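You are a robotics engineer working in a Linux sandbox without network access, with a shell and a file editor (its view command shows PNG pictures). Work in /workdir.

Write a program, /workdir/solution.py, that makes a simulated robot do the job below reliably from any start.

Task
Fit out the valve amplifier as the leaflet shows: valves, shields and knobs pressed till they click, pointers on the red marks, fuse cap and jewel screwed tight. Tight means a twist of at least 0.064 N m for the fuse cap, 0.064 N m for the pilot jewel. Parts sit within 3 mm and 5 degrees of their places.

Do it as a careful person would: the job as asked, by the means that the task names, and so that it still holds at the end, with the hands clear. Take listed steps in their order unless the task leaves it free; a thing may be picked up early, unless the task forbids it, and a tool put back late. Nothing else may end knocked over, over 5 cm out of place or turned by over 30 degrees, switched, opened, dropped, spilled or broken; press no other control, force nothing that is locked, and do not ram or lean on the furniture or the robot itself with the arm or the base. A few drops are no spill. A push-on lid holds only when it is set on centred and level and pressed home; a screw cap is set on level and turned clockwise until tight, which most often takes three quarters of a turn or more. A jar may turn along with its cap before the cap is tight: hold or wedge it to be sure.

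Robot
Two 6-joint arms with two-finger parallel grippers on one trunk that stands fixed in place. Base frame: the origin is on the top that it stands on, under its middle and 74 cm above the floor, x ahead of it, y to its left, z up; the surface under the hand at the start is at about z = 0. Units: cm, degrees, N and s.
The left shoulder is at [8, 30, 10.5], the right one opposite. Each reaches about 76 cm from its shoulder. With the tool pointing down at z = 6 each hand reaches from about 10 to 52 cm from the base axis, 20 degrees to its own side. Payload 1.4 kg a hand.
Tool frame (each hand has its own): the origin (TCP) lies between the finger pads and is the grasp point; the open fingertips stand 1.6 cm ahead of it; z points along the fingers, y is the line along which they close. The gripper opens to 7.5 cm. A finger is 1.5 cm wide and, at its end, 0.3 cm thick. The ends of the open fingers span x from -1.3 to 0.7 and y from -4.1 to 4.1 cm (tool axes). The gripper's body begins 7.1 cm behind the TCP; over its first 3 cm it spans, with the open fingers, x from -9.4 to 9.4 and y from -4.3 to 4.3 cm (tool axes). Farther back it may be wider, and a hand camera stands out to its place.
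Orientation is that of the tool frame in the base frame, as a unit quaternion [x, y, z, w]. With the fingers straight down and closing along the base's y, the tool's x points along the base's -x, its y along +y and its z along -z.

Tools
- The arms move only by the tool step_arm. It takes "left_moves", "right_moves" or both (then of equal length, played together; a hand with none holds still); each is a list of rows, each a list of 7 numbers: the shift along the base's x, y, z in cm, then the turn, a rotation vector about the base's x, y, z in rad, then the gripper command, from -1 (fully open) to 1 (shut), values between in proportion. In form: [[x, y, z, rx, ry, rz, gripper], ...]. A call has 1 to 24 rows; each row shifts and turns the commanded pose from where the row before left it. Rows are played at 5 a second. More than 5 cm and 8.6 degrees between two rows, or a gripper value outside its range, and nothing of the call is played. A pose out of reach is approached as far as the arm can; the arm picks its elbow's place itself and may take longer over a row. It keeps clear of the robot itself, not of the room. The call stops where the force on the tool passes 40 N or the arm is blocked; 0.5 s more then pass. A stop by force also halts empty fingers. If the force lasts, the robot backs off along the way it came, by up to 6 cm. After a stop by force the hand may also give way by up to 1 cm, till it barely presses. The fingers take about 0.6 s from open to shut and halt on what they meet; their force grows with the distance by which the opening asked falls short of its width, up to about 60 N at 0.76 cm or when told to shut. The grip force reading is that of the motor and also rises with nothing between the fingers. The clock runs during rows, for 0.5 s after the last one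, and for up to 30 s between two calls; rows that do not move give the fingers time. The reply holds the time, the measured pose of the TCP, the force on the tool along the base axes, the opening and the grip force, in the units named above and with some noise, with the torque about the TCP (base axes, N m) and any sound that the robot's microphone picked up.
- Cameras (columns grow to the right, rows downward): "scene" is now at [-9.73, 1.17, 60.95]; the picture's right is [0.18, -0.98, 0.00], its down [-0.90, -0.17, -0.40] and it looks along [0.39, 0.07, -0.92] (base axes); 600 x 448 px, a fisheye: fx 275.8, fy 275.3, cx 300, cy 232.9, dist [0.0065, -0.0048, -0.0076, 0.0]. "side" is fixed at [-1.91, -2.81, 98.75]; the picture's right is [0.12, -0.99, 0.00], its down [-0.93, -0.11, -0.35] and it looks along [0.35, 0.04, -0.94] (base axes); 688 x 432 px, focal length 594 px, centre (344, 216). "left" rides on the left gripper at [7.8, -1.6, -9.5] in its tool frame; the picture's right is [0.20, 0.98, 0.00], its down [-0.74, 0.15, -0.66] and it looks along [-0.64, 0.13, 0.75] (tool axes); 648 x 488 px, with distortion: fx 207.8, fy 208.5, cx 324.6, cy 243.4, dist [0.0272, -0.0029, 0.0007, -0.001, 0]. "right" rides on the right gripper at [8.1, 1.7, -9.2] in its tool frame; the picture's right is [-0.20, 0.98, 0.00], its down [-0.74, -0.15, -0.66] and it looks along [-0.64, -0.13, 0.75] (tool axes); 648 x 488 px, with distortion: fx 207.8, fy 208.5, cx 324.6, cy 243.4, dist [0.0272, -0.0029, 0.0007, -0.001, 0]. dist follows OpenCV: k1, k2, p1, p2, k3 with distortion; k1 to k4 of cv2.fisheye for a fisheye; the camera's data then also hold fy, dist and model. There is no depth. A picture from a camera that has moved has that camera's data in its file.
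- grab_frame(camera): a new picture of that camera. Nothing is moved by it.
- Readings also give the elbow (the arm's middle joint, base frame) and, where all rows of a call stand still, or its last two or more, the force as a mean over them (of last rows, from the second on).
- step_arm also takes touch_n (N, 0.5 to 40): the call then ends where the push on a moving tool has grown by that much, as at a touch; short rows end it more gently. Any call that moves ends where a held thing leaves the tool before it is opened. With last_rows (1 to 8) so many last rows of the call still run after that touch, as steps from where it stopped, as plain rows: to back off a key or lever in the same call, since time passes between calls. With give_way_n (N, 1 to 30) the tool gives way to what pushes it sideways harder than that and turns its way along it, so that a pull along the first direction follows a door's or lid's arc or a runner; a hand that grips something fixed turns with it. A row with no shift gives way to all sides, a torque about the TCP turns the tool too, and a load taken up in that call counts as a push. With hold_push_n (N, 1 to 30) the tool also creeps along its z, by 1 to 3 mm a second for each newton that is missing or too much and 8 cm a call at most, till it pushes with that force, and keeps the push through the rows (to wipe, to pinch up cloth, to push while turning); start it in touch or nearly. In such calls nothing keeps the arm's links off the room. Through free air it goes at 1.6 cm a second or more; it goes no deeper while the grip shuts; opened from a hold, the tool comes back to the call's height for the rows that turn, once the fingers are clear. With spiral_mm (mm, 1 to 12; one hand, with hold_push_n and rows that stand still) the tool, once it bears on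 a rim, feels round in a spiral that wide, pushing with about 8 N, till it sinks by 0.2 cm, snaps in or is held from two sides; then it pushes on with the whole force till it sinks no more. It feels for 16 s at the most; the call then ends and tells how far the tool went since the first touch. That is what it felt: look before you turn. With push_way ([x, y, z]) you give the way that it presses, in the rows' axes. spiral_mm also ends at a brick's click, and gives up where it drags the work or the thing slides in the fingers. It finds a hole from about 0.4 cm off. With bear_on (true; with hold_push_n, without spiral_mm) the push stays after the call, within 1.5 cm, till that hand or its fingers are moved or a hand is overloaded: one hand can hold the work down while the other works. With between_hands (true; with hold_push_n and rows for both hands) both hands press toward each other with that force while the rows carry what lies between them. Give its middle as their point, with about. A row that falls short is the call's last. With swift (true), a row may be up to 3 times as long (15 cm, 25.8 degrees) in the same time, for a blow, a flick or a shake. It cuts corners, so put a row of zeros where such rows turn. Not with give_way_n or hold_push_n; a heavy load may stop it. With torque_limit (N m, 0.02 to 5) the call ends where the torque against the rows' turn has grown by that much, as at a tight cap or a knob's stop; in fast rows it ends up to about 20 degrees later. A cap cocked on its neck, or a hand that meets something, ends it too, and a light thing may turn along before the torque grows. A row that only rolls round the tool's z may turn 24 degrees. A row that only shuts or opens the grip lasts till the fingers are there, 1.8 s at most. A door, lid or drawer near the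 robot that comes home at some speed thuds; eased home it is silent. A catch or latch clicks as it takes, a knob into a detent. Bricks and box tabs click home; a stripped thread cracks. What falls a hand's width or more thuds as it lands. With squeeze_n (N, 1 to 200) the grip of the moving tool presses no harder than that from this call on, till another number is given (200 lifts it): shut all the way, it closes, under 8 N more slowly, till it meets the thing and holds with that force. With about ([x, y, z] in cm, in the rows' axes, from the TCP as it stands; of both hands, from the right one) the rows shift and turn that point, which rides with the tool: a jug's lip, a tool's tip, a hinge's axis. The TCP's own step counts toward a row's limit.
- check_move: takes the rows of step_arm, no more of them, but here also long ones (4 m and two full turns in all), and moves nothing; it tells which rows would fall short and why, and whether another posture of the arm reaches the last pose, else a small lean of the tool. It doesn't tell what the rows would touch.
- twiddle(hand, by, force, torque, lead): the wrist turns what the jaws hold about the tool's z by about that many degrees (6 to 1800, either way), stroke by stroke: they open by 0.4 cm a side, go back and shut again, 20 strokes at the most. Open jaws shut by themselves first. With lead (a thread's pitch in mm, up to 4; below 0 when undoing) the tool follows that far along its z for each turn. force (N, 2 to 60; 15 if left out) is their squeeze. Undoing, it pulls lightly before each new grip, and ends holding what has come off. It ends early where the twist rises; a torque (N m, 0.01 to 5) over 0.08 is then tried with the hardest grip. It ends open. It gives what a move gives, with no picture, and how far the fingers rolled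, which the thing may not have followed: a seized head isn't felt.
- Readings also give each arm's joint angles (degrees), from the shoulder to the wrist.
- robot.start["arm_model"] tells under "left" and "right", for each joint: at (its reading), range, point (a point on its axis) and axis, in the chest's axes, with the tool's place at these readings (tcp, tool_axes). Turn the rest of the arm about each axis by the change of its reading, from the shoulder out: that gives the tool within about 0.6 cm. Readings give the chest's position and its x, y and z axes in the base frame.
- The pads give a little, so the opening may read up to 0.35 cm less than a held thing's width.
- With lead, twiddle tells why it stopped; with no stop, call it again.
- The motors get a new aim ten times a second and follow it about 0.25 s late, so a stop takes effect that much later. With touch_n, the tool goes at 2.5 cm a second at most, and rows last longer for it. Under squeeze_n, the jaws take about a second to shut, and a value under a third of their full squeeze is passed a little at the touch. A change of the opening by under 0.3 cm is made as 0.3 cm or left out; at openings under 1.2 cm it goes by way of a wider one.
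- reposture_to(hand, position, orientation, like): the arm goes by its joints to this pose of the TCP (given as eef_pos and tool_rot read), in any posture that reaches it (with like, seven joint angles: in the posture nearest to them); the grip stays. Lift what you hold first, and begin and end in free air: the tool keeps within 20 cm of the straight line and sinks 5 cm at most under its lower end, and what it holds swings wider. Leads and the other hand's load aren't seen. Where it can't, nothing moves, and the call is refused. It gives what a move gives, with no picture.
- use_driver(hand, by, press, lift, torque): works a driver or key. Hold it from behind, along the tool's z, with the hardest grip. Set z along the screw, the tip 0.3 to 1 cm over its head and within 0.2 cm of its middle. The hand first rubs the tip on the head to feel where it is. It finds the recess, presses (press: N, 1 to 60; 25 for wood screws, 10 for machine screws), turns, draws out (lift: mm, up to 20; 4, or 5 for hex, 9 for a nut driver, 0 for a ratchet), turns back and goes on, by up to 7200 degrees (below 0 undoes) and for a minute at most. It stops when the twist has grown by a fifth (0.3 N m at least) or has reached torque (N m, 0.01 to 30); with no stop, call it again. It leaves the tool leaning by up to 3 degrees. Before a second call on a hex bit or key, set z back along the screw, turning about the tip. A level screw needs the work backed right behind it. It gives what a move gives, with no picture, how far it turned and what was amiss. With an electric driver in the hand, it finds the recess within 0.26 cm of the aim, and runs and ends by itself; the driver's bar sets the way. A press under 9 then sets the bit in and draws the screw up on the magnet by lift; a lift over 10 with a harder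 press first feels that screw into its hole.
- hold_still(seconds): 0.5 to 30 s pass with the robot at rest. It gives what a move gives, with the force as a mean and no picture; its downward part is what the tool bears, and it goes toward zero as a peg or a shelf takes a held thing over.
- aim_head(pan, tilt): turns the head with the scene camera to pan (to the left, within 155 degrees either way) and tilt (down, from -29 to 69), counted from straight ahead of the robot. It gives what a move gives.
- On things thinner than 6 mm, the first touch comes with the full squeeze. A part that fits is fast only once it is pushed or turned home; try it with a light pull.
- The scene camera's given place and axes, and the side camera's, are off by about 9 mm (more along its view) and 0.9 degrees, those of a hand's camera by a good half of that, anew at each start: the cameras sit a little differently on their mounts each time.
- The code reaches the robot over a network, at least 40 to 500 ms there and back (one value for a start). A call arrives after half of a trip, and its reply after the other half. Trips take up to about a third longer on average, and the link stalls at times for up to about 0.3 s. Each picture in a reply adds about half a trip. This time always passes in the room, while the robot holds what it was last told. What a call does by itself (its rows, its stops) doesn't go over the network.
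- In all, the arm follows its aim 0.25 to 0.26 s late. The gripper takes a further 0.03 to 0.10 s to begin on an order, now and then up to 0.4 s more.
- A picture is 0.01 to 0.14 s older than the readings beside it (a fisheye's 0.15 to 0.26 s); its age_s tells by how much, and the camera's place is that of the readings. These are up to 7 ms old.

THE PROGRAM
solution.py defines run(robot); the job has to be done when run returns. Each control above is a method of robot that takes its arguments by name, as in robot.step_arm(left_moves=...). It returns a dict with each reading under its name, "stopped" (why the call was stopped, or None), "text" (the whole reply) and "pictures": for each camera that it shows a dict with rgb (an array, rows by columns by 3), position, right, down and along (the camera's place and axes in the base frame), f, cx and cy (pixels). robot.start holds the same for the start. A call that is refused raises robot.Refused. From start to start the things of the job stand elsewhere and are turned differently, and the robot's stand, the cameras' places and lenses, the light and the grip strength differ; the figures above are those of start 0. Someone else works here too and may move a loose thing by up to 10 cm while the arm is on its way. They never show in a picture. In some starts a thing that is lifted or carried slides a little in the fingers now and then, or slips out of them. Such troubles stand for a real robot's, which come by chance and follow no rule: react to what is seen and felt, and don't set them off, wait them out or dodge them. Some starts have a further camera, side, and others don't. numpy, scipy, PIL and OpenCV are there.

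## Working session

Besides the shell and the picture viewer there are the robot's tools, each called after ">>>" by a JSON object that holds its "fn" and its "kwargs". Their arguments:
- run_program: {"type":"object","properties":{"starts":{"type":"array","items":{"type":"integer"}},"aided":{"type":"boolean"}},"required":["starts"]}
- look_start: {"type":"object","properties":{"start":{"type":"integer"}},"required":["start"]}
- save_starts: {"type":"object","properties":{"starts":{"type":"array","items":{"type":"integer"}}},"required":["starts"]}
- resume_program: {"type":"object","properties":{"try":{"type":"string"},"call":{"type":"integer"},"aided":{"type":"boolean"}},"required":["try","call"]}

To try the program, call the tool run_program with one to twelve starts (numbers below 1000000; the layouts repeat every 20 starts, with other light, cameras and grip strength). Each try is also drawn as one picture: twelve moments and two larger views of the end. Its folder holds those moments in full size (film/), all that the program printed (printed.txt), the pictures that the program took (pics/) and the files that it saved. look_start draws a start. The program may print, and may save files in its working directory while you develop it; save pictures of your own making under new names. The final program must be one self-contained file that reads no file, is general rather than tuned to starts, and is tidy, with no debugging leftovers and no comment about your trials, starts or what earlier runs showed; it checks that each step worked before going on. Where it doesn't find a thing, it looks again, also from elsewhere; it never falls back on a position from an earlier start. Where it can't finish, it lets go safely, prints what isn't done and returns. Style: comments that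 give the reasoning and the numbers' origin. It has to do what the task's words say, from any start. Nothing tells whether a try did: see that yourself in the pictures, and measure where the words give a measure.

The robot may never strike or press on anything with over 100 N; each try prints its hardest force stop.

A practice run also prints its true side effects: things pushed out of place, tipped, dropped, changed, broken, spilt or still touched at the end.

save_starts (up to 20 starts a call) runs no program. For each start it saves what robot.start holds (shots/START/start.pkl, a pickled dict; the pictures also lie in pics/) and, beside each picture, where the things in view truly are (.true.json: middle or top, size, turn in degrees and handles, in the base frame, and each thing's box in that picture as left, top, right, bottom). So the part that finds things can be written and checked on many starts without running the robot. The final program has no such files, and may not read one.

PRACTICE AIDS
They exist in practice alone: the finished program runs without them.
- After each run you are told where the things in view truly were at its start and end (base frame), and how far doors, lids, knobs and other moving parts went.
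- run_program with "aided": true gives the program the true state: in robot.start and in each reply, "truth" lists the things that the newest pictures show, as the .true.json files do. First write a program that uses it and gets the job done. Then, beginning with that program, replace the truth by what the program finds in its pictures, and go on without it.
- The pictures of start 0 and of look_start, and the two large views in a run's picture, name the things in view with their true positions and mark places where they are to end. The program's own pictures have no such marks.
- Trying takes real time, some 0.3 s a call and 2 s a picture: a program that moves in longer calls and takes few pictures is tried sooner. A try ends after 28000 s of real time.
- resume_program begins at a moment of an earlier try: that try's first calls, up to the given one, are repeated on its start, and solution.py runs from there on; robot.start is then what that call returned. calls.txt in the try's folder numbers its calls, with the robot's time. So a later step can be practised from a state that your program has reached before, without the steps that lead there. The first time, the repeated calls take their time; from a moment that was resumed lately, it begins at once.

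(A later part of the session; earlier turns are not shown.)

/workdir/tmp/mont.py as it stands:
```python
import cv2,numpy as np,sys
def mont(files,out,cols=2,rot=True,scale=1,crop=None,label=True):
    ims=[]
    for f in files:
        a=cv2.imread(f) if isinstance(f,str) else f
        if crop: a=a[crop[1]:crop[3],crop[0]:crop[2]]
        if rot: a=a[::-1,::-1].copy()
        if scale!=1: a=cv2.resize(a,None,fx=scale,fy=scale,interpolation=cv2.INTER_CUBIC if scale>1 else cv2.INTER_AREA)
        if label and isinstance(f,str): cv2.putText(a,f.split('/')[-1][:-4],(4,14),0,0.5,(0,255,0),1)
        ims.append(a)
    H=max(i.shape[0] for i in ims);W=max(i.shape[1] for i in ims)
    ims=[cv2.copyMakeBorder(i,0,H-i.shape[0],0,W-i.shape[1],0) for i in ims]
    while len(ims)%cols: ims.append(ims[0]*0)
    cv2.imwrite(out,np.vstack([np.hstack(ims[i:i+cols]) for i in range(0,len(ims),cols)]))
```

```bash
cd /workdir && sed -n 1,300p dev/p5_job.py
```

```text
# ---------------------------------------------------------------------------------------------
# The job
# ---------------------------------------------------------------------------------------------

FUSE_HOLDER, PILOT = (-2.2, 12.2), (-2.2, -12.2)
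OCTALS, NOVALS, SHAFTS = ([(x, y) for y in ROWS_Y] for x in (4.8, -0.4, -5.3))
# The leaflet's steps in their order. The red marks lie toward +x from the shafts.
STEPS = ([(RECTIFIER, OCTALS[0])] + [(POWER, seat) for seat in OCTALS[1:]]
         + [(kind, seat) for kind in (PREAMP, SHIELD) for seat in NOVALS]
         + [(FUSE, FUSE_HOLDER), (CAP, FUSE_HOLDER), (JEWEL, PILOT)] + [(KNOB, seat) for seat in SHAFTS])
SCREWED = (CAP, JEWEL)
THREAD = 0.2  # how far these two sink while they are screwed in
# Radius and height of what stands on the bare panel.
FITTINGS = {FUSE_HOLDER: (1.05, 1.7), PILOT: (1.05, 1.4), **dict.fromkeys(OCTALS, (1.8, 1.2)),
            **dict.fromkeys(NOVALS, (1.25, 0.8)), **dict.fromkeys(SHAFTS, (0.5, 1.35))}
# How a part may have moved between the pads: forward, up its axis, and swung about them (rad).
SLIPS = np.array(list(itertools.product(np.arange(-9, 10) / 10, np.arange(-22, 9) / 10,
                                        np.radians(np.arange(-15, 16, 3)))))


def seat_under(place):
    return next((seat for seat in FITTINGS if np.linalg.norm(place[:2] - seat) < 1), None)


class Job:
    def __init__(self, robot):
        self.robot, start = robot, robot.start
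        arms, seats = {}, {}
        for side in ("left", "right"):
            tool = pose(start[side + "_eef_pos"], Rotation.from_quat(start[side + "_tool_rot"]).as_matrix())
            arms[side], seats[side] = Arm(start, side), inverse(tool) @ View(start["pictures"][side]).given
        self.calibration, self.obstacles = Calibration(arms, seats), Obstacles()
        self.obstacles.posts = {seat: (*seat, *size) for seat, size in FITTINGS.items()}
        self.hands = [Hand(robot, side, self.calibration, self.obstacles) for side in arms]
        self.hands[0].other, self.hands[1].other = self.hands[::-1]
        self.steps = list(STEPS)  # those that are left
        self.loose = []  # the parts that have been found and aren't fitted yet
        self.doubted = []  # finds that a close look didn't bear out
        self.spots = []  # where parts stood on the bare mat: known to be level ground

    # ----- getting to know the bench -----

    def find_chassis(self):
        """Roughly, by the head camera: anywhere that both arms can work on it."""
        grid = level_grid((18, 46), (-18, 18), PANEL_HEIGHT, 2)
        frames = np.vstack([upright(grid, degrees) for degrees in range(-15, 16, 3)])
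        for pan, tilt in ((0, 60), (15, 50), (-15, 50)):
            self.robot.aim_head(pan=pan, tilt=tilt)
            view = View(self.robot.grab_frame(camera="scene")["pictures"]["scene"])
            agreed = CHASSIS.evidence(view, frames, below(-np.inf), 1.5)[0]
            if agreed.max() > 0.65 * CHASSIS.size:  # the leaflet and the table's edges reach about 0.55
                found = frames[agreed.argmax()]
                return self.calibration.set_chassis(*found[:2, 3], heading_of(found), 2.0)
        raise Failed("the amplifier isn't in sight")

    def calibrate(self, hand):
        """Looks at the panel from postures like those of the work."""
        views = []
        for place, tilt, heading in (([-2, 9, 9.5], 15, 0), ([-2, 4, 8], 10, -60), ([-2, 4, 8], 10, 35),
                                     ([-5, 2, 7], 28, -25), ([-1, 2, 6], 15, -20)):
            lift = 0 if any(view.marks for view in views) else 9.5 - place[2]
            with contextlib.suppress(Failed):  # three of the five will do
                hand.travel(hand.aimed(np.add(place, UP * lift), tilt, heading))
                views.append(hand.look())
        if sum(view.marks > 10 for view in views) < 3:
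            raise Failed(f"the {hand.side} camera can't read the panel")
        self.calibration.learn_fingertips(hand.side, views)

    def survey(self, hand):
        """Finds the loose parts on this hand's side of the chassis anew."""
        for part in [part for part in self.loose if part.frame[1, 3] * hand.sign > 16]:
            self.forget(part)
        self.obstacles.posts[hand.side] = (0, 30 * hand.sign, 13, 4.6)  # for whatever stands there
        hand.opening, views = WIDE_OPEN, []
        for place, tilt, heading in (([-2, 19, 8], 28, 25), ([-3, 27, 8], 15, 0), ([0, 34, 8], 22, -25)):
            hand.travel(hand.aimed(place, tilt, heading))
            views.append(hand.look())
        del self.obstacles.posts[hand.side]
        finds, sideways = [], sorted([17 * hand.sign, 39 * hand.sign])
        for kind in {kind for kind, _ in self.steps}:
            grid = level_grid((-11, 14), sideways, kind.ground, 4)
            finds += find_standing(views, kind, grid, self.hiding(kind, grid[0, 0], list(self.obstacles.posts)))
        self.adopt(finds)

    def adopt(self, finds):
        """Keeps the best finds, one for each place and no more of a kind than are still needed.

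        Wrong finds score up to about 0.45. The small fuse also fits pieces of the bigger parts,
        so these choose first.
        """
        for find in sorted(finds, key=lambda find: (find.kind is FUSE, -find.score)):
            def near(part, reach):
                return np.linalg.norm(part.frame[:2, 3] - find.frame[:2, 3]) < reach

            if (find.score > 0.42 and not any(part.kind is find.kind and near(part, 1) for part in self.doubted)
                    and not any(near(part, part.kind.radius + find.kind.radius + 0.3) for part in self.loose)):
                self.stand(find, find.frame)
                same = [part for part in self.loose if part.kind is find.kind]
                if len(same) > sum(kind is find.kind for kind, _ in self.steps):
                    self.forget(min(same, key=lambda part: part.score))

    def stand(self, part, frame):
        """Notes that a loose part stands there."""
        part.frame = frame
        if part not in self.loose:
            self.loose.append(part)
        radius = 1.9 if part.kind is KNOB else part.kind.radius  # out to the pointer's tip
        self.obstacles.posts[part] = (*frame[:2, 3], radius, frame[2, 3] + part.kind.length)

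    def forget(self, part):
        self.loose.remove(part)
        return self.obstacles.posts.pop(part)

    def prepare(self):
        for hand in self.hands:  # straight up first: the fingers may begin between the valves
            stations = [hand.lifted(hand.joints, height, 0) for height in (2, 5)]
            hand.move(hand.path_through([hand.joints] + [joints for joints in stations if joints is not None]))
            self.obstacles.posts[hand.side] = (0, 30 * hand.sign, 18, 4.6)  # until the survey
        self.find_chassis()
        for hand in self.hands:
            self.calibrate(hand)
            self.survey(hand)

    # ----- choosing postures -----

    def jaw_gap(self, hand, kind, tools, ground, skip):
        """The gap round the open jaws at these poses; the ground under the part doesn't count."""
        points = np.vstack([carry(tool, hand_points(kind.opening())) for tool in tools])
        points[:, 2] = np.maximum(points[:, 2], ground + 1.2)
        return hand.gap(points, skip)

    def best_heading(self, hand, kind, held, foot, heights, skip, headings=None):
        """A merit and the heading at which the hand best brings a part's foot to these heights.

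        A centimetre of gap round the open jaws counts as much as 30 degrees of room in the joints.
        """
        outward = hand.outward(foot)
        options = []
        for heading in outward + np.arange(-70, 71, 10) if headings is None else headings:
            tools = [standing(foot, z, heading) @ inverse(held) for z in heights]
            gap = self.jaw_gap(hand, kind, tools, min(heights), skip)
            if gap > 0.3:
                options.append((min(gap, 1.2) - abs(wrap(heading - outward)) / 150, heading, tools))
        best = (-np.inf, None)
        for merit, heading, tools in sorted(options, key=lambda option: -option[0]):
            if merit + 0.5 <= best[0]:
                break
            room = min(hand.arm.room(hand.joints_for(tool)) for tool in tools)
            if room > 3 and merit + min(room, 15) / 30 > best[0]:
                best = (merit + min(room, 15) / 30, heading)
        return best

    def heading_to_take(self, hand, part, tilt):
        kind, foot = part.kind, part.frame[:3, 3]
        headings = [heading_of(part.frame)] if kind is KNOB else None  # a knob is taken by its bar
        return self.best_heading(hand, kind, inverse(kind.grip(tilt)), foot, foot[2] + np.array([0, 3]),
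                                 [part, seat_under(foot)], headings)

    def heading_to_set(self, hand, kind, held, seat):
        heights = (kind.home, kind.rim + 2.2)
        return self.best_heading(hand, kind, held, [*seat, 0], heights, [seat], [0] if kind is KNOB else None)

    def spot_to_park(self, hand, part, held):
        """A merit, and a pose to set the part down at from where a fresh grip can take it."""
        kind, best = part.kind, (-np.inf, None)
        for spot in [np.array([-6.5, y, 0]) for y in (-12.5, -9.5, 9.5, 12.5)] + self.spots:
            if not kind.racked and self.obstacles.gap(spot + kind.hull() + UP * 2, [part]) > 1.5:
                heights = spot[2] + np.array([0, 2])
                again, heading = self.best_heading(hand, kind, inverse(kind.grip(25)), spot, heights, [part])
                if again > best[0]:
                    merit = min(again, self.best_heading(hand, kind, held, spot, heights, [part], [heading])[0])
                    best = max(best, (merit, standing(spot, spot[2], heading)), key=lambda option: option[0])
        return best

    def plan(self, part, seat):
        """The hand and the tilt that serve best both to take the part and to fit it, else to
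        take it and to park it where it is easier to get at."""
        kind, best = part.kind, (-np.inf, None)
        hands = [hand for hand in self.hands if part.frame[1, 3] * hand.sign > -16]
        post = self.obstacles.posts.pop(part)
        for parking, tilts in ((False, range(0, 50, 5)), (True, range(-20, 30, 10))):
            for hand, tilt in itertools.product(hands, tilts):
                held, toll = inverse(kind.grip(tilt)), abs(tilt) / 80  # a steep grip is the surer one
                merit = self.heading_to_take(hand, part, tilt)[0]
                if merit - toll > best[0]:
                    onward = (self.spot_to_park(hand, part, held) if parking
                              else self.heading_to_set(hand, kind, held, seat))
                    best = max(best, (min(merit, onward[0]) - toll, (hand, tilt)), key=lambda option: option[0])
            if best[1]:
                break
        self.obstacles.posts[part] = post
        if not best[1]:
            raise Failed(f"no hand can get at the {kind.name}")
        return best[1]

    def screwing_arc(self, hand, kind, seat):
        """The least tilt that leaves the hand a stroke of 60 degrees, and the stroke's headings."""
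        headings = hand.outward([*seat, 0]) + np.arange(75, -76, -7.5)  # clockwise
        for tilt in (10, 15, 20, 25, 30, 35):
            tools = [standing(seat, kind.home, heading) @ kind.grip(tilt) for heading in headings]
            free = [self.jaw_gap(hand, kind, [tool], 0, [seat]) > 0.8 and hand.arm.room(hand.joints_for(tool)) > 4
                    for tool in tools]
            arcs = [headings[first:first + 9] for first in range(len(headings) - 8) if all(free[first:first + 9])]
            if arcs:
                return tilt, arcs[len(arcs) // 2]
        raise Failed(f"there is no room to turn the {kind.name}")

    # ----- seeing a part from close by -----

    def hiding(self, kind, place, skip=()):
        """Tells which points of a part at this place are hidden by its socket or rack, by other
        things or by the fingers."""
        seat, floor = seat_under(place), RACK_Z if kind.racked else -np.inf
        if seat and kind.radius < FITTINGS[seat][0]:
            floor = FITTINGS[seat][1]

        def hide(points, view):
            eye = view.frame[:3, 3]
            hidden = (points[..., 2] < floor) | self.obstacles.hide(points, eye, [seat, *skip])
            for tool, width in view.fingers:
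                hidden |= behind_fingers(points, eye, tool, width)
            return hidden
        return hide

    def sight(self, views, part, reach, depths=(0,)):
        """The pose of a standing part within `reach` cm of where it should be, and its score."""
        kind, (x, y, z) = part.kind, part.frame[:3, 3]
        hide = self.hiding(kind, part.frame[:3, 3], [part])
        grid = np.array([level_grid((x - reach, x + reach), (y - reach, y + reach), z + depth, 10) for depth in depths])
        turns = heading_of(part.frame) + (np.arange(-18, 19, 6) if kind is KNOB else np.zeros(1))
        frames = np.vstack([upright(grid, degrees) for degrees in turns])
        found = frames[kind.shape.score(views, frames, hide, 1.0).argmax()]
        cover = np.diag([0.4, 0.4, 0.15, 0.01, 0.01, 0.1 if kind is KNOB else 0.001]) ** 2
        found = kind.shape.fit(views, found, found, cover, hide)
        return standing(found[:2, 3], found[2, 3], heading_of(found)), kind.shape.score(views, found[None], hide)[0]

    def has_left(self, view, part):
        """Whether a part that the view should show plainly isn't at its place."""
        x, y, z = part.frame[:3, 3]
        frames = upright(level_grid((x - 0.7, x + 0.7), (y - 0.7, y + 0.7), z, 7), heading_of(part.frame))
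        hide = self.hiding(part.kind, part.frame[:3, 3], [part])
        agreed, shown = part.kind.shape.evidence(view, frames, hide, 1.0)
        return shown.min() > 0.6 * part.kind.shape.size and (agreed / shown).max() < 0.27

    def watch(self, holder, tools, seat):
        """Brings the other hand's camera to where it sees the held part best from the side.

        Its own fingers point 40 degrees past the part, so that they hide neither it nor the print.
        """
        watcher, frame = holder.other, tools[0] @ holder.held
        target, shape = frame[:3, 3], holder.part.kind.shape
        own_way = unit((target - (tools[0] @ self.calibration.seat(holder.side))[:3, 3]) * [1, 1, 0])
        options = []
        for bearing, distance, height in itertools.product(range(20, 111, 15), (19, 23, 27), (11, 14, 17)):
            way = yaw(-watcher.sign * bearing)[:, 0]
            eye = target * [1, 1, 0] - way * distance + UP * height
            points = carry(frame, shape.edges(carry(inverse(frame), [eye]))[0][0])
            hidden = self.obstacles.hide(points, eye, [seat]) | behind_fingers(points, eye, tools[0], holder.width)
            merit = 1 - hidden.mean() + 0.5 * abs(np.cross(way, own_way)[2]) - np.hypot(distance, height) / 50
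            axes = pointing(30, -watcher.sign * (bearing - 40))
            options.append((merit, pose(eye - axes @ self.calibration.seat(watcher.side)[:3, 3], axes)))
        watcher.opening = 1.5
        holder_joints = [holder.joints] + [holder.need_joints(tool) for tool in tools]
        for _, goal in sorted(options, key=lambda option: -option[0]):
            if watcher.gap(carry(goal, hand_points(1.5))) > 2:
                joints = watcher.joints_for(goal)
                if watcher.arm.room(joints) > 3 and min(watcher.apart(joints, others) for others in holder_joints) > 3:
                    path = watcher.way_to(joints, ())
                    if path:
                        return watcher.move(path)
        raise Failed(f"the {watcher.side} hand finds no place to watch from")

    def measure(self, hand, seat):
        """Where the held part truly is, by both cameras; corrects the pose that the hand holds it in.

        The pads fix it across the jaws; along them it may have slid or swung. Edges behind it can
        feign that in one pair of pictures, so the scores add up from look to look, and a new slip
        has to beat the old one by 0.12, more for a swing.
        """
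        kind, views = hand.part.kind, [hand.other.look(), hand.look()]
        tool, hide = hand.true(), self.hiding(kind, np.array(seat))
        start, pads, across = tool @ hand.grasped, carry(tool, [0, 0, kind.ahead]), tool[:3, 1]
        slopes = np.array([[*start[:3, 0], 0, 0, 0], [*start[:3, 2], 0, 0, 0],
                           [*np.cross(across, start[:3, 3] - pads), *across]])
        frames = np.array([nudged(start, step) for step in SLIPS @ slopes])
        toll = 0.12 + 0.5 * np.abs(SLIPS[:, 2] - SLIPS[hand.belief.argmax(), 2])
        hand.belief = np.maximum(hand.belief - hand.belief.max(), -toll) + kind.shape.score(views, frames, hide, 0.8)
        found = frames[hand.belief.argmax()]
        cover = slopes.T @ np.diag([0.12, 0.12, 0.025]) ** 2 @ slopes + np.diag([0.12] * 3 + [0.012] * 3) ** 2
        found = kind.shape.fit(views, found, found, cover, hide)
        hand.held = inverse(tool) @ found
        return found[:3, 3]

    # ----- handling -----

    def take(self, kind, seat):
        """Picks up a part of this kind; gives the hand that holds it."""
        for _ in range(5):
            if not any(part.kind is kind for part in self.loose):
                self.search_for(kind)
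```

```bash
cd /workdir && sed -n 300,540p dev/p5_job.py; cat dev/dbg.py
```

```text
                self.search_for(kind)
            # The inner ones first: they are in the way of the others.
            part = min((part for part in self.loose if part.kind is kind), key=lambda part: abs(part.frame[1, 3]))
            hand, tilt = self.plan(part, seat)
            if self.grasp(hand, part, tilt, self.heading_to_take(hand, part, tilt)[1]):
                return hand
        raise Failed(f"the {kind.name} couldn't be picked up")

    def search_for(self, kind):
        for _ in range(2):
            for hand in self.hands:
                self.survey(hand)
                if any(part.kind is kind for part in self.loose):
                    return
            self.doubted.clear()
        raise Failed(f"no {kind.name} is in sight")

    def grasp(self, hand, part, tilt, heading):
        """Looks at the part from just above it, takes it and lifts it; False if things have moved."""
        kind, over = part.kind, part.kind.length - part.kind.tips

        def foot(rise=0):
            return standing(part.frame[:2, 3], part.frame[2, 3] + rise, heading_of(part.frame) if kind is KNOB else heading)

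        hand.opening = kind.opening()
        hand.travel(foot(over + 2.2) @ kind.grip(tilt))
        view = hand.look()
        found, score = self.sight([view], part, 1.5)
        if score < 0.35:
            self.doubted.append(part)
            self.forget(part)
        moved = [other for other in self.loose if other is not part and other.score < 1
                 and np.linalg.norm(other.frame[:2, 3] - found[:2, 3]) < 14 and self.has_left(view, other)]
        if score < 0.35 or moved:
            self.survey(hand)
            return False
        self.stand(part, found)
        hand.settle(foot(over + 0.6) @ kind.grip(tilt), 0.12, tries=3)
        found, score = self.sight([hand.look()], part, 0.4)
        if score < 0.3:
            hand.slide(foot(over + 2.2) @ kind.grip(tilt))
            return False
        self.stand(part, found)
        hand.slide(foot() @ kind.grip(tilt))
        hand.grip(0, kind.squeeze)
        if abs(hand.width - kind.width) > 0.35:
            hand.grip(kind.opening())
            hand.slide(foot(over + 2.2) @ kind.grip(tilt))
            return False
        hand.part, hand.held = part, inverse(hand.true()) @ foot()
        hand.held[1, 3] = 0  # the jaws have centred it
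        hand.grasped = hand.held
        hand.belief = -0.3 * (SLIPS[:, :2] ** 2).sum(1) - 10 * SLIPS[:, 2] ** 2  # good to about 2 mm and 2 degrees
        self.forget(part)
        if not kind.racked and part.frame[2, 3] < RACK_Z:
            self.spots.append(part.frame[:3, 3])
        hand.slide(foot(kind.rim + 1.5 if seat_under(found[:3, 3]) else 3) @ kind.grip(tilt))
        return True

    def let_go(self, hand, frame):
        """Opens the jaws and lifts them off the part, which then counts as standing at `frame`."""
        part, tool = hand.part, hand.true()
        self.stand(part, frame)
        hand.part = hand.held = None
        hand.grip(part.kind.opening())
        hand.slide(raised(tool, part.kind.length - part.kind.tips + 1.4))

    def set_down(self, hand, spot):
        hand.travel(raised(spot, 3.5) @ inverse(hand.held))
        hand.settle(raised(spot, 2 if hand.part.kind.racked else 0.8) @ inverse(hand.held), 0.15, tries=3)
        hand.slide(raised(spot, -0.5) @ inverse(hand.held), 0.3)  # deep enough for the heights' errors
        self.let_go(hand, spot)

    def set_on(self, hand, seat, heading):
        """Lowers the held part into its seat as far as it goes without a push."""
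        kind = hand.part.kind

        def tool(z):
            return standing(seat, z, heading) @ inverse(hand.held)

        def miss():
            hand.look()
            foot = (hand.true() @ hand.held)[:3, 3]
            return np.linalg.norm(foot[:2] - seat), foot[2] - kind.entered

        hand.travel(tool(kind.rim + 2.2))
        self.watch(hand, [tool(kind.rim + 0.3), tool(kind.entered)], seat)
        self.measure(hand, seat)
        for _ in range(3):
            for _ in range(4):
                hand.settle(tool(kind.rim + 0.25), 0.06, tries=3)
                foot = self.measure(hand, seat)
                if np.linalg.norm(foot[:2] - seat) < 0.1:
                    break
            hand.slide(tool(kind.entered - 0.8), 0.4)
            aside, above = miss()
            if aside < 0.3 and 0 < above < 1.3:  # the threads and the shafts have under a millimetre of play
                hand.feel_in()
                aside, above = miss()
            if aside < 0.25 and above < 0:
                return
            hand.slide(tool(kind.rim + 1.2))
        raise Failed(f"the {kind.name} doesn't go into its seat")

    def press_home(self, hand, seat, heading):
        """Pushes harder step by step until the click, short of the robot's own stop at 40 N."""
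        def tool():
            return standing(seat, (hand.true() @ hand.held)[2, 3], heading) @ inverse(hand.held)

        for newtons in range(8, 39, 3):
            if hand.clicks or not hand.press(tool(), [newtons - 1.5, newtons]):
                break
        if not hand.stopped:
            hand.press(tool(), np.linspace(newtons - 3, 0, 4)[1:])

    def tighten(self, kind, seat):
        """Screws the part in, stroke by stroke, about its own axis.

        Each stroke ends where the torque has grown by 0.1 N m; the pads, which squeeze with 20 N,
        slip at about twice that. The part is tight when two strokes running have ended so.
        """
        hand = self.hands[seat[1] < 0]
        hand.other.step_back()
        tilt, headings = self.screwing_arc(hand, kind, seat)
        over, height = kind.length - kind.tips, kind.home + THREAD

        def tool(heading, rise=0):
            return standing(seat, height + rise, heading) @ kind.grip(tilt)

        hand.opening = kind.opening()
        hand.travel(tool(headings[0], over + 2))
        hand.look()
        hand.settle(tool(headings[0], over + 0.6), 0.1)
        hand.look()
        hand.slide(tool(headings[0]))
        free = stops = 0
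        for _ in range(22):
            path = [hand.need_joints(tool(heading)) for heading in headings]
            hand.grip(0, kind.squeeze)
            gripped = abs(hand.width - kind.width) < 0.35
            stopped = not gripped or not hand.play_joints(path[1:], torque_limit=0.1)
            free, stops = (free, stops + 1) if stopped else (free + 1, 0)
            hand.grip(kind.opening())
            if stops >= 2 and free >= 4 or not gripped or stops > 4:
                break
            if stopped and free < 4:  # too early for a thread's end: the fingertips rub on the base
                height += 0.1
            reached = np.linalg.norm(np.subtract(path, hand.joints), axis=1).argmin()
            hand.move(path[reached::-1][::2] + path[:1])
        hand.slide(raised(hand.true(), over + 1.5))
        if not (gripped and stops >= 2 and free >= 4):
            raise Failed(f"the {kind.name} doesn't screw tight")

    # ----- one step of the leaflet -----

    def fetch(self, kind, seat):
        """The hand that holds a part for this seat, and its heading there."""
        for _ in range(3):
            hand = next((hand for hand in self.hands if hand.part), None) or self.take(kind, seat)
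            heading = self.heading_to_set(hand, kind, hand.held, seat)[1]
            if heading is not None:
                return hand, heading
            spot = self.spot_to_park(hand, hand.part, hand.held)[1]
            self.set_down(hand, hand.part.frame if spot is None else spot)
        raise Failed(f"the {kind.name} can't be brought to its seat")

    def fit(self, kind, seat):
        """One go at a step. A part that isn't right stays a loose one, to be taken off again."""
        hand, heading = self.fetch(kind, seat)
        part, pushed = hand.part, kind not in (FUSE, *SCREWED)
        hand.clicks = 0
        self.set_on(hand, seat, heading)
        if pushed:
            self.press_home(hand, seat, heading)
        self.let_go(hand, standing(seat, kind.home + THREAD * (kind in SCREWED), 0))
        found, score = self.sight([hand.other.look(), hand.look()], part, 0.3, (0, 0.3, 0.6))
        if pushed and not hand.clicks:
            self.stand(part, found)
            raise Failed(f"the {kind.name} doesn't click")
        if kind is KNOB and abs(heading_of(found)) > 3.5:  # 5 degrees, less the cameras' error
            self.stand(part, found)
            raise Failed("the pointer isn't on its red mark")
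        if not pushed and score < 0.15:
            self.forget(part)
            raise Failed(f"the {kind.name} hasn't stayed in its seat")
        self.obstacles.posts[seat] = self.forget(part)

    def recover(self):
        """Brings the hands up into free air after a mishap."""
        for hand in self.hands:
            if hand.has_lost_part():
                hand.part = hand.held = None
                hand.grip(1.5)
            with contextlib.suppress(Failed):
                low = hand.true()[2, 3] < 6
                higher = hand.lifted(hand.joints, 3, 0) if low else None
                if higher is not None:
                    hand.move(hand.path_through([hand.joints, higher]))

    def insist(self, action, *arguments):
        for goes_left in (3, 2, 1, 0):
            try:
                return action(*arguments)
            except Failed as trouble:
                print(f"Setback: {trouble}.")
                if not goes_left:
                    raise
                self.recover()

    def work(self):
        self.insist(self.prepare)
        while self.steps:
            kind, seat = self.steps[0]
            self.insist(self.fit, kind, seat)
            if kind in SCREWED:
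                self.insist(self.tighten, kind, seat)
            del self.steps[0]

    def withdraw(self):
        """Puts back what a hand still holds and takes both hands away from the amplifier."""
        self.recover()
        for hand in sorted(self.hands, key=lambda hand: hand.part is None):
            with contextlib.suppress(Failed):
                if hand.part:
                    self.set_down(hand, hand.part.frame)
                hand.step_back()


def run(robot):
    job = Job(robot)
    try:
        job.work()
    except Failed as trouble:
        print(f"Giving up: {trouble}.")
    job.withdraw()
    print("Not done: " + ", ".join(kind.name for kind, _ in job.steps) if job.steps else "All parts are fitted.")


import pickle, traceback, time
np.set_printoptions(precision=2,suppress=True,linewidth=200)
OUT=open('out.txt','w');LOG=[]
KINDS={'rectifier valve':RECTIFIER,'power valve':POWER,'preamp valve':PREAMP,'valve shield':SHIELD,'mains fuse':FUSE,'fuse cap':CAP,'pilot jewel':JEWEL,'pointer knob':KNOB}
NOM={'rectifier valve':[(2,24.5)],'power valve':[(8.5,24.5),(8.5,31)],'preamp valve':[(9,-23.5-5*k) for k in range(3)],'valve shield':[(1.5,-21.5-6.2*k) for k in range(3)]}
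class D: clock=0;truth=None;T=None;n=0;job=None;reply=None;views=[];flex=False
def P(*a): __builtins__['print']('%5.0f'%D.clock,*a,file=OUT,flush=True) if isinstance(__builtins__,dict) else __builtins__.print('%5.0f'%D.clock,*a,file=OUT,flush=True)
def print(*a):
    import builtins;P('PRINT',*a);builtins.print(*a)
def true_chassis(truth):
    t=truth[0];c=np.array(t['centre'][:2]);a=t['yaw']+90;num=den=0
    for t in truth[1:]:
        if t['name'] not in NOM: continue
        p=(np.array(t['centre'][:2])-c)@yaw(a)[:2,:2];n=min(map(np.array,NOM[t['name']]),key=lambda n:np.linalg.norm(n-p))
        num+=n[0]*p[1]-n[1]*p[0];den+=n@n
    return pose([*c,PANEL_HEIGHT],yaw(a+np.degrees(num/(den or 1))))
def things(truth):
    out=[]
    for t in (truth or []) if D.T is not None else []:
        if t['name'] in KINDS:
            k=KINDS[t['name']];p=carry(inverse(D.T),t['centre'])-UP*k.length/2;a=wrap(t['yaw']+90-heading_of(D.T))
            if k is KNOB: p=p-yaw(a)[:,0]*.2
            out.append((k,p,a,t['tilt']))
    return out
def nearest(kind,p):
    c=[t for t in things(D.truth) if t[0] is kind]
    return min(c,key=lambda t:np.linalg.norm(t[1]-p)) if c else None
class Spy:
    def __init__(s,r): s.r=r;s.start=r.start;s.Refused=r.Refused
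    def __getattr__(s,n):
        def f(**k):
            D.n+=1
            try: r=getattr(s.r,n)(**k)
            except s.Refused as e: P('   ! refused',D.n,n,e);raise
            D.clock=r.get('clock',D.clock)
            if n=='grab_frame': D.truth=r.get('truth');D.pic=k['camera']
            else:
                D.reply=r;LOG.append(dict(what='call',n=D.n,name=n,clock=D.clock,**{x:r.get(x) for sd in('left','right') for x in(sd+'_eef_pos',sd+'_contact_force',sd+'_moment',sd+'_gripper_width')}))
            x=[l[:150] for l in r['text'].splitlines() if not l.startswith(('left_','right_','clock','chest','head','left joints','right joints','stops so far'))]
            if x and (n!='grab_frame' or 'heard' in r['text']): P('   !',D.n,n,x)
            return r
        return f
def wrapm(cls,name):
    def deco(f):
        old=getattr(cls,name);setattr(cls,name,lambda self,*a,**k:f(old,self,*a,**k))
    return deco
@wrapm(Hand,'look')
def _(old,self):
    v=old(self);v.n=D.n;v.side=self.side;D.views=D.views[-2:]+[v]
    LOG.append(dict(what='view',n=D.n,side=self.side,given=v.given,frame=v.frame,marks=v.marks,fingers=v.fingers,truth=[(k.name,p,a,t) for k,p,a,t in things(D.truth)],posts=D.job.obstacles.table(()),clock=D.clock))
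    return v
@wrapm(Hand,'settle')
def _(old,self,goal,*a,**k):
    n=D.n;old(self,goal,*a,**k);P('    settle x%d'%(D.n-n),step_between(goal,self.true())[:3],'lead',self.lead)
@wrapm(Hand,'press')
def _(old,h,goal,forces):
    r=old(h,goal,forces);P('    press %.0f'%forces[-1],(h.true()@h.held)[:3,3],np.array(D.reply[h.side+'_contact_force']),h.width,h.clicks)
    if D.flex and r and round(forces[-1]) in(14,20,26,32):
        c=h.calibration;saved=c.state.copy(),c.cover.copy(),dict(c.last_seen);before=h.true();rest=np.arange(51)[c.FIRST[h.side]:][c.REST]
        c.cover[rest,rest]+=np.r_[[.7]*3,[.05]*3]**2;v=h.look();after=h.true();c.state,c.cover,c.last_seen=saved
        tip=(h.arm.forward(h.joints)@h.held)[:3,3];t=nearest(h.part.kind,(after@h.held)[:3,3])
        P('    flex',v.marks,step_between(before,after)*[1,1,1,57.3,57.3,57.3],t and t[1:])
        LOG.append(dict(what='flex',kind=h.part.kind.name,side=h.side,marks=v.marks,before=before,after=after,held=h.held,N=forces[-1],force=D.reply[h.side+'_contact_force'],Jtip=h.arm.jacobian(h.joints,tip),Jtool=h.arm.jacobian(h.joints,h.read[:3,3]),chassis=c.chassis(),clicks=h.clicks,sag=c.state[c.FIRST[h.side]:][c.SAG],truth=t and t[1:]))
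    return r
def report(tag,job,views,kind,found,expected,score):
    t=nearest(kind,found[:3,3])
    P('  ',tag,D.n,'marks',[v.marks for v in views],'score',score,'at',found[:3,3],'moved',found[:3,3]-expected[:3,3],'tilt %.1f'%np.degrees(np.arccos(min(found[2,2],1))),'yaw %.1f'%heading_of(found),
      *(('| err',found[:3,3]-t[1],'tilt',t[3],'yaw %.1f'%t[2]) if t else ()))
    LOG.append(dict(what=tag,views=[v.n for v in views],kind=kind.name,found=found,expected=expected,score=score,truth=t and t[1:],hands=[(h.side,h.true(),h.held,h.width) for h in job.hands]))
@wrapm(Job,'sight')
def _(old,self,views,part,*a):
    f,s=old(self,views,part,*a);report('sight' if len(views)==1 else 'check',self,views,part.kind,f,part.frame,round(float(s),2));return f,s
@wrapm(Job,'measure')
def _(old,self,hand,seat):
    held=hand.held;r=old(self,hand,seat);k=hand.part.kind;f=hand.true()@hand.held;hide=self.hiding(k,np.array(seat))
    report('measure',self,D.views[-2:],k,f,hand.true()@held,np.r_[[k.shape.score([v],f[None],hide)[0] for v in D.views[-2:]],SLIPS[hand.belief.argmax()]*[1,1,57.3]]);return r
@wrapm(Job,'grasp')
def _(old,self,hand,part,tilt,heading):
    P(' grasp',hand.side,tilt,round(heading),part.frame[:3,3]);r=old(self,hand,part,tilt,heading);P(' grasped',r,D.n,hand.width)
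    if r: LOG.append(dict(what='grasped',kind=part.kind.name,n=D.n,truth=None,hands=[(h.side,h.true(),h.held,h.width) for h in self.hands]))
    return r
@wrapm(Job,'has_left')
def _(old,self,view,part):
    r=old(self,view,part)
    if r: t=nearest(part.kind,part.frame[:3,3]);P('  has left',view.n,part.kind.name,part.frame[:3,3],t and t[1])
    return r
@wrapm(Job,'adopt')
def _(old,self,finds):
    old(self,finds);seen={}
    for l in LOG[-9:]:
        if l['what']=='view' and l['n'] in [v.n for v in D.views]:
            for t in l['truth']: seen[t[0],tuple(t[1].round())]=t
    LOG.append(dict(what='survey',views=[v.n for v in D.views],truth=list(seen.values()),finds=[(f.kind.name,f.frame,f.score,f in self.loose) for f in finds]))
    P('survey',D.n,[v.marks for v in D.views],'; '.join('%s%s %s %.2f'%('' if f in self.loose else '~',f.kind.name.replace('valve','').strip(),f.frame[:2,3].round(1),f.score) for f in sorted(finds,key=lambda f:-f.score) if f in self.loose or f.score>.42))
@wrapm(Job,'fit')
def _(old,self,kind,seat):
    P('==',kind.name,seat,'call',D.n,'cpu %.0f'%time.process_time());return old(self,kind,seat)
@wrapm(Job,'tighten')
def _(old,self,kind,seat):
    P('== tighten',D.n);n=len(LOG)
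    try: old(self,kind,seat)
    finally:
        h=self.hands[seat[1]<0];P('   mz',np.array([l[h.side+'_moment'][2] for l in LOG[n:] if l['what']=='call' and abs(l[h.side+'_gripper_width']-2)<.3][1::2]))
        if D.T is not None: h.look();t=nearest(kind,np.array([*seat,0]));P('   after',t and t[1:])
@wrapm(Job,'set_down')
def _(old,self,hand,spot):
    P(' set_down',D.n,spot[:3,3],round(heading_of(spot)));old(self,hand,spot)
@wrapm(Job,'recover')
def _(old,self):
    P(' recover',D.n,[(h.true()[:3,3],h.width) for h in self.hands])
    if D.T is not None:
        for cam in('left','right','scene'):
            self.robot.grab_frame(camera=cam);P('   truth',cam,[(k.name,p,round(a),t) for k,p,a,t in things(D.truth) if t>3 or k is self.steps[0][0]] if self.steps else '')
    old(self)
@wrapm(Job,'__init__')
def _(old,self,robot):
    if 'truth' in robot.start: D.T=true_chassis(robot.start['truth'])
    old(self,Spy(robot));D.job=self
_run=run
def run(robot):
    try: _run(robot)
    except Exception: P(traceback.format_exc());raise
    finally: P('END',D.n,'cpu %.0f'%time.process_time());pickle.dump(LOG,open('log.pkl','wb'))
```

```bash
cd /workdir && for s in 3 9 12 0 4; do echo "#### $s"; awk '/== tighten/{c++} c>=1' runs/013_start$s/out.txt | awk '/== pointer/{exit} {print}' | cut -c1-220 | grep -v "^ *[0-9]* *measure\|settle" | head -60; done
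```

```text
#### 3
  801 == tighten 460
  926    ! 512 step_arm ['stopped in row 8 (left hand): the torque grew by the amount asked; the commanded pose is now the measured one']
  934    ! 517 step_arm ['stopped in row 3 (left hand): the torque grew by the amount asked; the commanded pose is now the measured one']
  939    mz [ 0.07  0.07  0.06  0.08  0.08  0.06  0.09  0.04  0.14  0.04  0.05 -0.08 -0.08 -0.02]
  939    after (array([-2.2 , 12.2 ,  0.93]), np.float64(-4.0), 0)
  939 == pilot jewel (-2.2, -12.2) call 521 cpu 101
  939  grasp left 20 -43 [-5.55 23.64 -5.4 ]
  944    sight 523 marks [9] score 0.71 at [-5.68 23.55 -5.41] moved [-0.13 -0.09 -0.01] tilt 0.0 yaw 0.0 | err [ 0.02  0.05 -0.04] tilt 0 yaw 0.0
  949    sight 526 marks [0] score 0.74 at [-5.72 23.53 -5.41] moved [-0.05 -0.02  0.  ] tilt 0.0 yaw 0.0 | err [-0.02  0.03 -0.04] tilt 0 yaw 0.0
  955  grasped True 529 1.97
  984    check 546 marks [18, 11] score 0.67 at [ -2.19 -12.2    0.52] moved [ 0.01 -0.   -0.01] tilt 0.0 yaw 0.0 | err [ 0.01 -0.   -0.01] tilt 0 yaw -37.0
  984 == tighten 546
 1052    ! 573 step_arm ['stopped in row 2 (right hand): the torque grew by the amount asked; the commanded pose is now the measured one']
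 1061    ! 578 step_arm ['stopped in row 8 (right hand): the torque grew by the amount asked; the commanded pose is now the measured one']
 1066    mz [ 0.1   0.13  0.05  0.1  -0.14 -0.01  0.  ]
 1066    after (array([ -2.2 , -12.2 ,   0.43]), np.float64(28.0), 0)
#### 9
 1134 == tighten 616
 1275    ! 673 step_arm ['stopped in row 3 (left hand): the torque grew by the amount asked; the commanded pose is now the measured one']
 1282    ! 678 step_arm ['stopped in row 3 (left hand): the torque grew by the amount asked; the commanded pose is now the measured one']
 1287    mz [ 0.01  0.09  0.08  0.09  0.04  0.1   0.09  0.05  0.09  0.17  0.03  0.15 -0.11  0.01  0.02]
 1287    after (array([-2.2 , 12.2 ,  0.93]), np.float64(-29.0), 0)
 1287 == pilot jewel (-2.2, -12.2) call 682 cpu 189
 1287  grasp left 15 -39 [-5.61 23.29 -5.4 ]
 1292    sight 684 marks [8] score 0.7 at [-5.68 23.52 -5.48] moved [-0.07  0.23 -0.08] tilt 0.0 yaw 0.0 | err [ 0.02  0.02 -0.11] tilt 0 yaw 0.0
 1297    sight 687 marks [5] score 0.67 at [-5.6  23.47 -5.51] moved [ 0.08 -0.05 -0.03] tilt 0.0 yaw 0.0 | err [ 0.1  -0.03 -0.14] tilt 0 yaw 0.0
 1304  grasped True 690 1.99
 1333    check 707 marks [18, 15] score 0.66 at [ -2.21 -12.19   0.53] moved [-0.01  0.01 -0.  ] tilt 0.0 yaw 0.0 | err [-0.01  0.01 -0.  ] tilt 0 yaw -37.0
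 1333 == tighten 707
 1413    ! 738 step_arm ['stopped in row 3 (right hand): the torque grew by the amount asked; the commanded pose is now the measured one']
 1421    ! 743 step_arm ['stopped in row 3 (right hand): the torque grew by the amount asked; the commanded pose is now the measured one']
 1425    mz [ 0.1   0.07  0.07  0.09  0.08 -0.09 -0.05  0.01]
 1425    after (array([ -2.2 , -12.2 ,   0.43]), np.float64(8.0), 0)
#### 12
  826 == tighten 478
  963    ! 537 step_arm ['stopped in row 3 (left hand): the torque grew by the amount asked; the commanded pose is now the measured one']
  971    ! 542 step_arm ['stopped in row 3 (left hand): the torque grew by the amount asked; the commanded pose is now the measured one']
  975    mz [ 0.07  0.06  0.07  0.04  0.08  0.08  0.1   0.12  0.03  0.1   0.12  0.13 -0.13 -0.05  0.01]
  975    after (array([-2.21, 12.26,  0.93]), np.float64(-16.378740347270764), 0)
  975 == pilot jewel (-2.2, -12.2) call 546 cpu 101
  975  grasp left 20 -35 [-5.55 23.64 -5.4 ]
  980    sight 548 marks [16] score 0.7 at [-5.75 23.58 -5.37] moved [-0.2  -0.06  0.03] tilt 0.0 yaw 0.0 | err [-0.11  0.03  0.  ] tilt 0 yaw -0.4
  986    sight 552 marks [10] score 0.74 at [-5.74 23.55 -5.35] moved [ 0.01 -0.02  0.02] tilt 0.0 yaw 0.0 | err [-0.11  0.01  0.02] tilt 0 yaw -0.4
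  993  grasped True 555 2.0
 1028    check 577 marks [18, 12] score 0.68 at [ -2.19 -12.2    0.54] moved [0.01 0.   0.01] tilt 0.0 yaw 0.0 | err [ 0.   -0.05  0.01] tilt 0 yaw -41.4
 1028 == tighten 577
 1107    ! 609 step_arm ['stopped in row 3 (right hand): the torque grew by the amount asked; the commanded pose is now the measured one']
 1115    ! 614 step_arm ['stopped in row 4 (right hand): the torque grew by the amount asked; the commanded pose is now the measured one']
 1119    mz [ 0.09  0.04  0.06  0.11  0.03 -0.09 -0.07  0.04]
 1119    after (array([ -2.19, -12.15,   0.43]), np.float64(-0.3787403472707638), 0)
#### 0
  816 == tighten 450
  951    ! 502 step_arm ['stopped in row 8 (left hand): the torque grew by the amount asked; the commanded pose is now the measured one']
  960    ! 507 step_arm ['stopped in row 3 (left hand): the torque grew by the amount asked; the commanded pose is now the measured one']
  965    mz [ 0.05  0.05  0.12  0.11 -0.01  0.07  0.1   0.09  0.11  0.03  0.15 -0.03 -0.05  0.  ]
  965    after (array([-2.21, 12.26,  0.93]), np.float64(-33.02695034861361), 0)
  965 == pilot jewel (-2.2, -12.2) call 511 cpu 93
  965  grasp left 20 -10 [-5.65 23.56 -5.4 ]
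  969    sight 513 marks [16] score 0.81 at [-5.64 23.5  -5.44] moved [ 0.   -0.06 -0.04] tilt 0.0 yaw -0.0 | err [ 0.06 -0.01 -0.07] tilt 0 yaw -0.0
  974    sight 516 marks [11] score 0.87 at [-5.65 23.5  -5.43] moved [-0.  0.  0.] tilt 0.0 yaw -0.0 | err [ 0.05 -0.   -0.06] tilt 0 yaw -0.0
  982  grasped True 519 1.97
 1017    check 540 marks [17, 15] score 0.64 at [ -2.21 -12.2    0.54] moved [-0.01  0.    0.01] tilt 0.0 yaw 0.0 | err [-0.01 -0.06  0.01] tilt 0 yaw -66.0
 1017 == tighten 540
 1056    ! 555 step_arm ['stopped in row 7 (right hand): the torque grew by the amount asked; the commanded pose is now the measured one']
 1065    ! 560 step_arm ['stopped in row 3 (right hand): the torque grew by the amount asked; the commanded pose is now the measured one']
 1169    ! 601 step_arm ['stopped in row 8 (right hand): the torque grew by the amount asked; the commanded pose is now the measured one']
 1179    ! 606 step_arm ['stopped in row 5 (right hand): the torque grew by the amount asked; the commanded pose is now the measured one']
 1183    mz [ 0.09 -0.05 -0.05  0.04  0.12  0.11  0.11  0.12  0.13  0.09  0.13  0.1   0.06 -0.09  0.06  0.02]
 1183    after (array([ -2.19, -12.14,   0.33]), np.float64(-65.02695034861361), 0)
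#### 4
  801 == tighten 484
  938    ! 542 step_arm ['stopped in row 3 (left hand): the torque grew by the amount asked; the commanded pose is now the measured one']
  945    ! 547 step_arm ['stopped in row 2 (left hand): the torque grew by the amount asked; the commanded pose is now the measured one']
  949    mz [ 0.09  0.12  0.11  0.08  0.07  0.1   0.09  0.07  0.09  0.1   0.08  0.15 -0.02  0.   -0.03]
  949    after (array([-2.2 , 12.2 ,  0.93]), np.float64(-27.0), 0)
  949 == pilot jewel (-2.2, -12.2) call 551 cpu 101
  949  grasp left 20 -42 [-5.52 23.54 -5.4 ]
  954    sight 553 marks [9] score 0.7 at [-5.77 23.63 -5.32] moved [-0.26  0.09  0.08] tilt 0.0 yaw -0.0 | err [-0.07  0.13  0.05] tilt 0 yaw 0.0
  959    sight 556 marks [0] score 0.8 at [-5.84 23.67 -5.28] moved [-0.07  0.04  0.04] tilt 0.0 yaw -0.0 | err [-0.14  0.17  0.09] tilt 0 yaw 0.0
  964  grasped True 559 1.99
  999    check 581 marks [22, 11] score 0.65 at [ -2.21 -12.2    0.54] moved [-0.01  0.    0.01] tilt 0.0 yaw 0.0 | err [-0.01  0.    0.01] tilt 0 yaw -36.0
  999 == tighten 581
 1131    ! 636 step_arm ['stopped in row 8 (right hand): the torque grew by the amount asked; the commanded pose is now the measured one']
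 1138    ! 641 step_arm ['stopped in row 2 (right hand): the torque grew by the amount asked; the commanded pose is now the measured one']
 1142    mz [ 0.11  0.1   0.11  0.08  0.15  0.1   0.11  0.1   0.12  0.11  0.09 -0.08  0.    0.06]
 1142    after (array([ -2.2 , -12.2 ,   0.33]), np.float64(-37.0), 0)
```

```bash
cd /workdir && cat tmp/rl.py tmp/t1.py; ls runs/013_start3; head -5 runs/013_start3/calls.txt | cut -c1-300
```

```text
import sys,pickle,json,glob,os;sys.path.insert(0,'/workdir/dev');sys.path.insert(0,'/workdir/tmp')
from lib import *
from mont import mont
np.set_printoptions(precision=2,suppress=True,linewidth=200)
KINDS={k.name:k for k in (RECTIFIER,POWER,PREAMP,SHIELD,FUSE,CAP,JEWEL,KNOB)}
class Run:
    def __init__(s,d):
        s.d=d=d if '/' in d else '/workdir/runs/'+d;s.log=pickle.load(open(d+'/log.pkl','rb'));s.v={l['n']:l for l in s.log if l['what']=='view'}
        s.pics={side:[(f,json.load(open(f))) for f in sorted(glob.glob(d+'/pics/*_%s.json'%side),key=lambda f:int(os.path.basename(f).split('_')[0]))[1:]] for side in('left','right')}
        s.file={}
        for side in s.pics:
            ls=[l for l in s.v.values() if l['side']==side];it=iter(s.pics[side])
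            for l in ls:
                for f,j in it:
                    if np.abs(np.array(j['position'])-l['given'][:3,3]).max()<1e-3: s.file[l['n']]=(f,j);break
    def view(s,n):
        f,j=s.file[n];l=s.v[n];v=View(dict(j,rgb=cv2.imread(f[:-5]+'.png')[...,::-1]));v.frame=l['frame'];v.marks=l['marks'];v.fingers=l['fingers'];v.posts=l['posts'];v.n=n;v.side=l['side'];v.file=f[:-5]+'.png';return v
    def events(s,*what): return [l for l in s.log if l['what'] in what]
def hider(floor,near):
    def hide(points,view):
        o=Obstacles();o.posts={i:p for i,p in enumerate(view.posts) if np.linalg.norm(p[:2]-near[:2])>1.2}
        eye=view.frame[:3,3];h=(points[...,2]<floor)|o.hide(points,eye)
        for t,w in view.fingers: h|=behind_fingers(points,eye,t,w)
        return h
    return hide
def draw(v,S,T,hide,size=300,text='',zoom=.65,dots=True):
    p,u,n,sh,shown=S.outline(v,T[None],hide);u=u[0];c=(u.min(0)+u.max(0))/2;half=max((u.max(0)-u.min(0)).max()*zoom,18);k=size/(2*half)
    M=np.array([[-k,0,size/2+k*c[0]],[0,-k,size/2+k*c[1]]]);a=cv2.warpAffine(v.rgb,M,(size,size),flags=cv2.INTER_CUBIC)
    a=(255*(np.clip(a,0,255)/255)**.65).astype(np.uint8)[...,::-1].copy()
    if dots:
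      for q,s in zip(u@M[:,:2].T+M[:,2],shown[0]): cv2.circle(a,(int(q[0]*16),int(q[1]*16)),18,(0,255,0) if s else (0,0,255),-1,cv2.LINE_AA,4)
    cv2.putText(a,text,(2,12),0,.42,(0,255,255),1);return a
import pickle,sys,numpy as np
np.set_printoptions(precision=2,suppress=True,linewidth=200)
d,a,b=sys.argv[1],int(sys.argv[2]),int(sys.argv[3]);side=sys.argv[4]
for l in pickle.load(open(f'runs/{d}/log.pkl','rb')):
    if l['what']=='call' and a<=l['n']<=b: print(l['n'],l['name'][:4],l['clock'],l[side+'_eef_pos'],l[side+'_contact_force'],l[side+'_moment'],l[side+'_gripper_width'])
calls.txt
film
film.png
log.pkl
out.txt
pics
printed.txt
solution.py
1 1.9 s step_arm
2 3.8 s step_arm
3 5.2 s aim_head
4 5.5 s grab_frame
5 9.6 s step_arm
```

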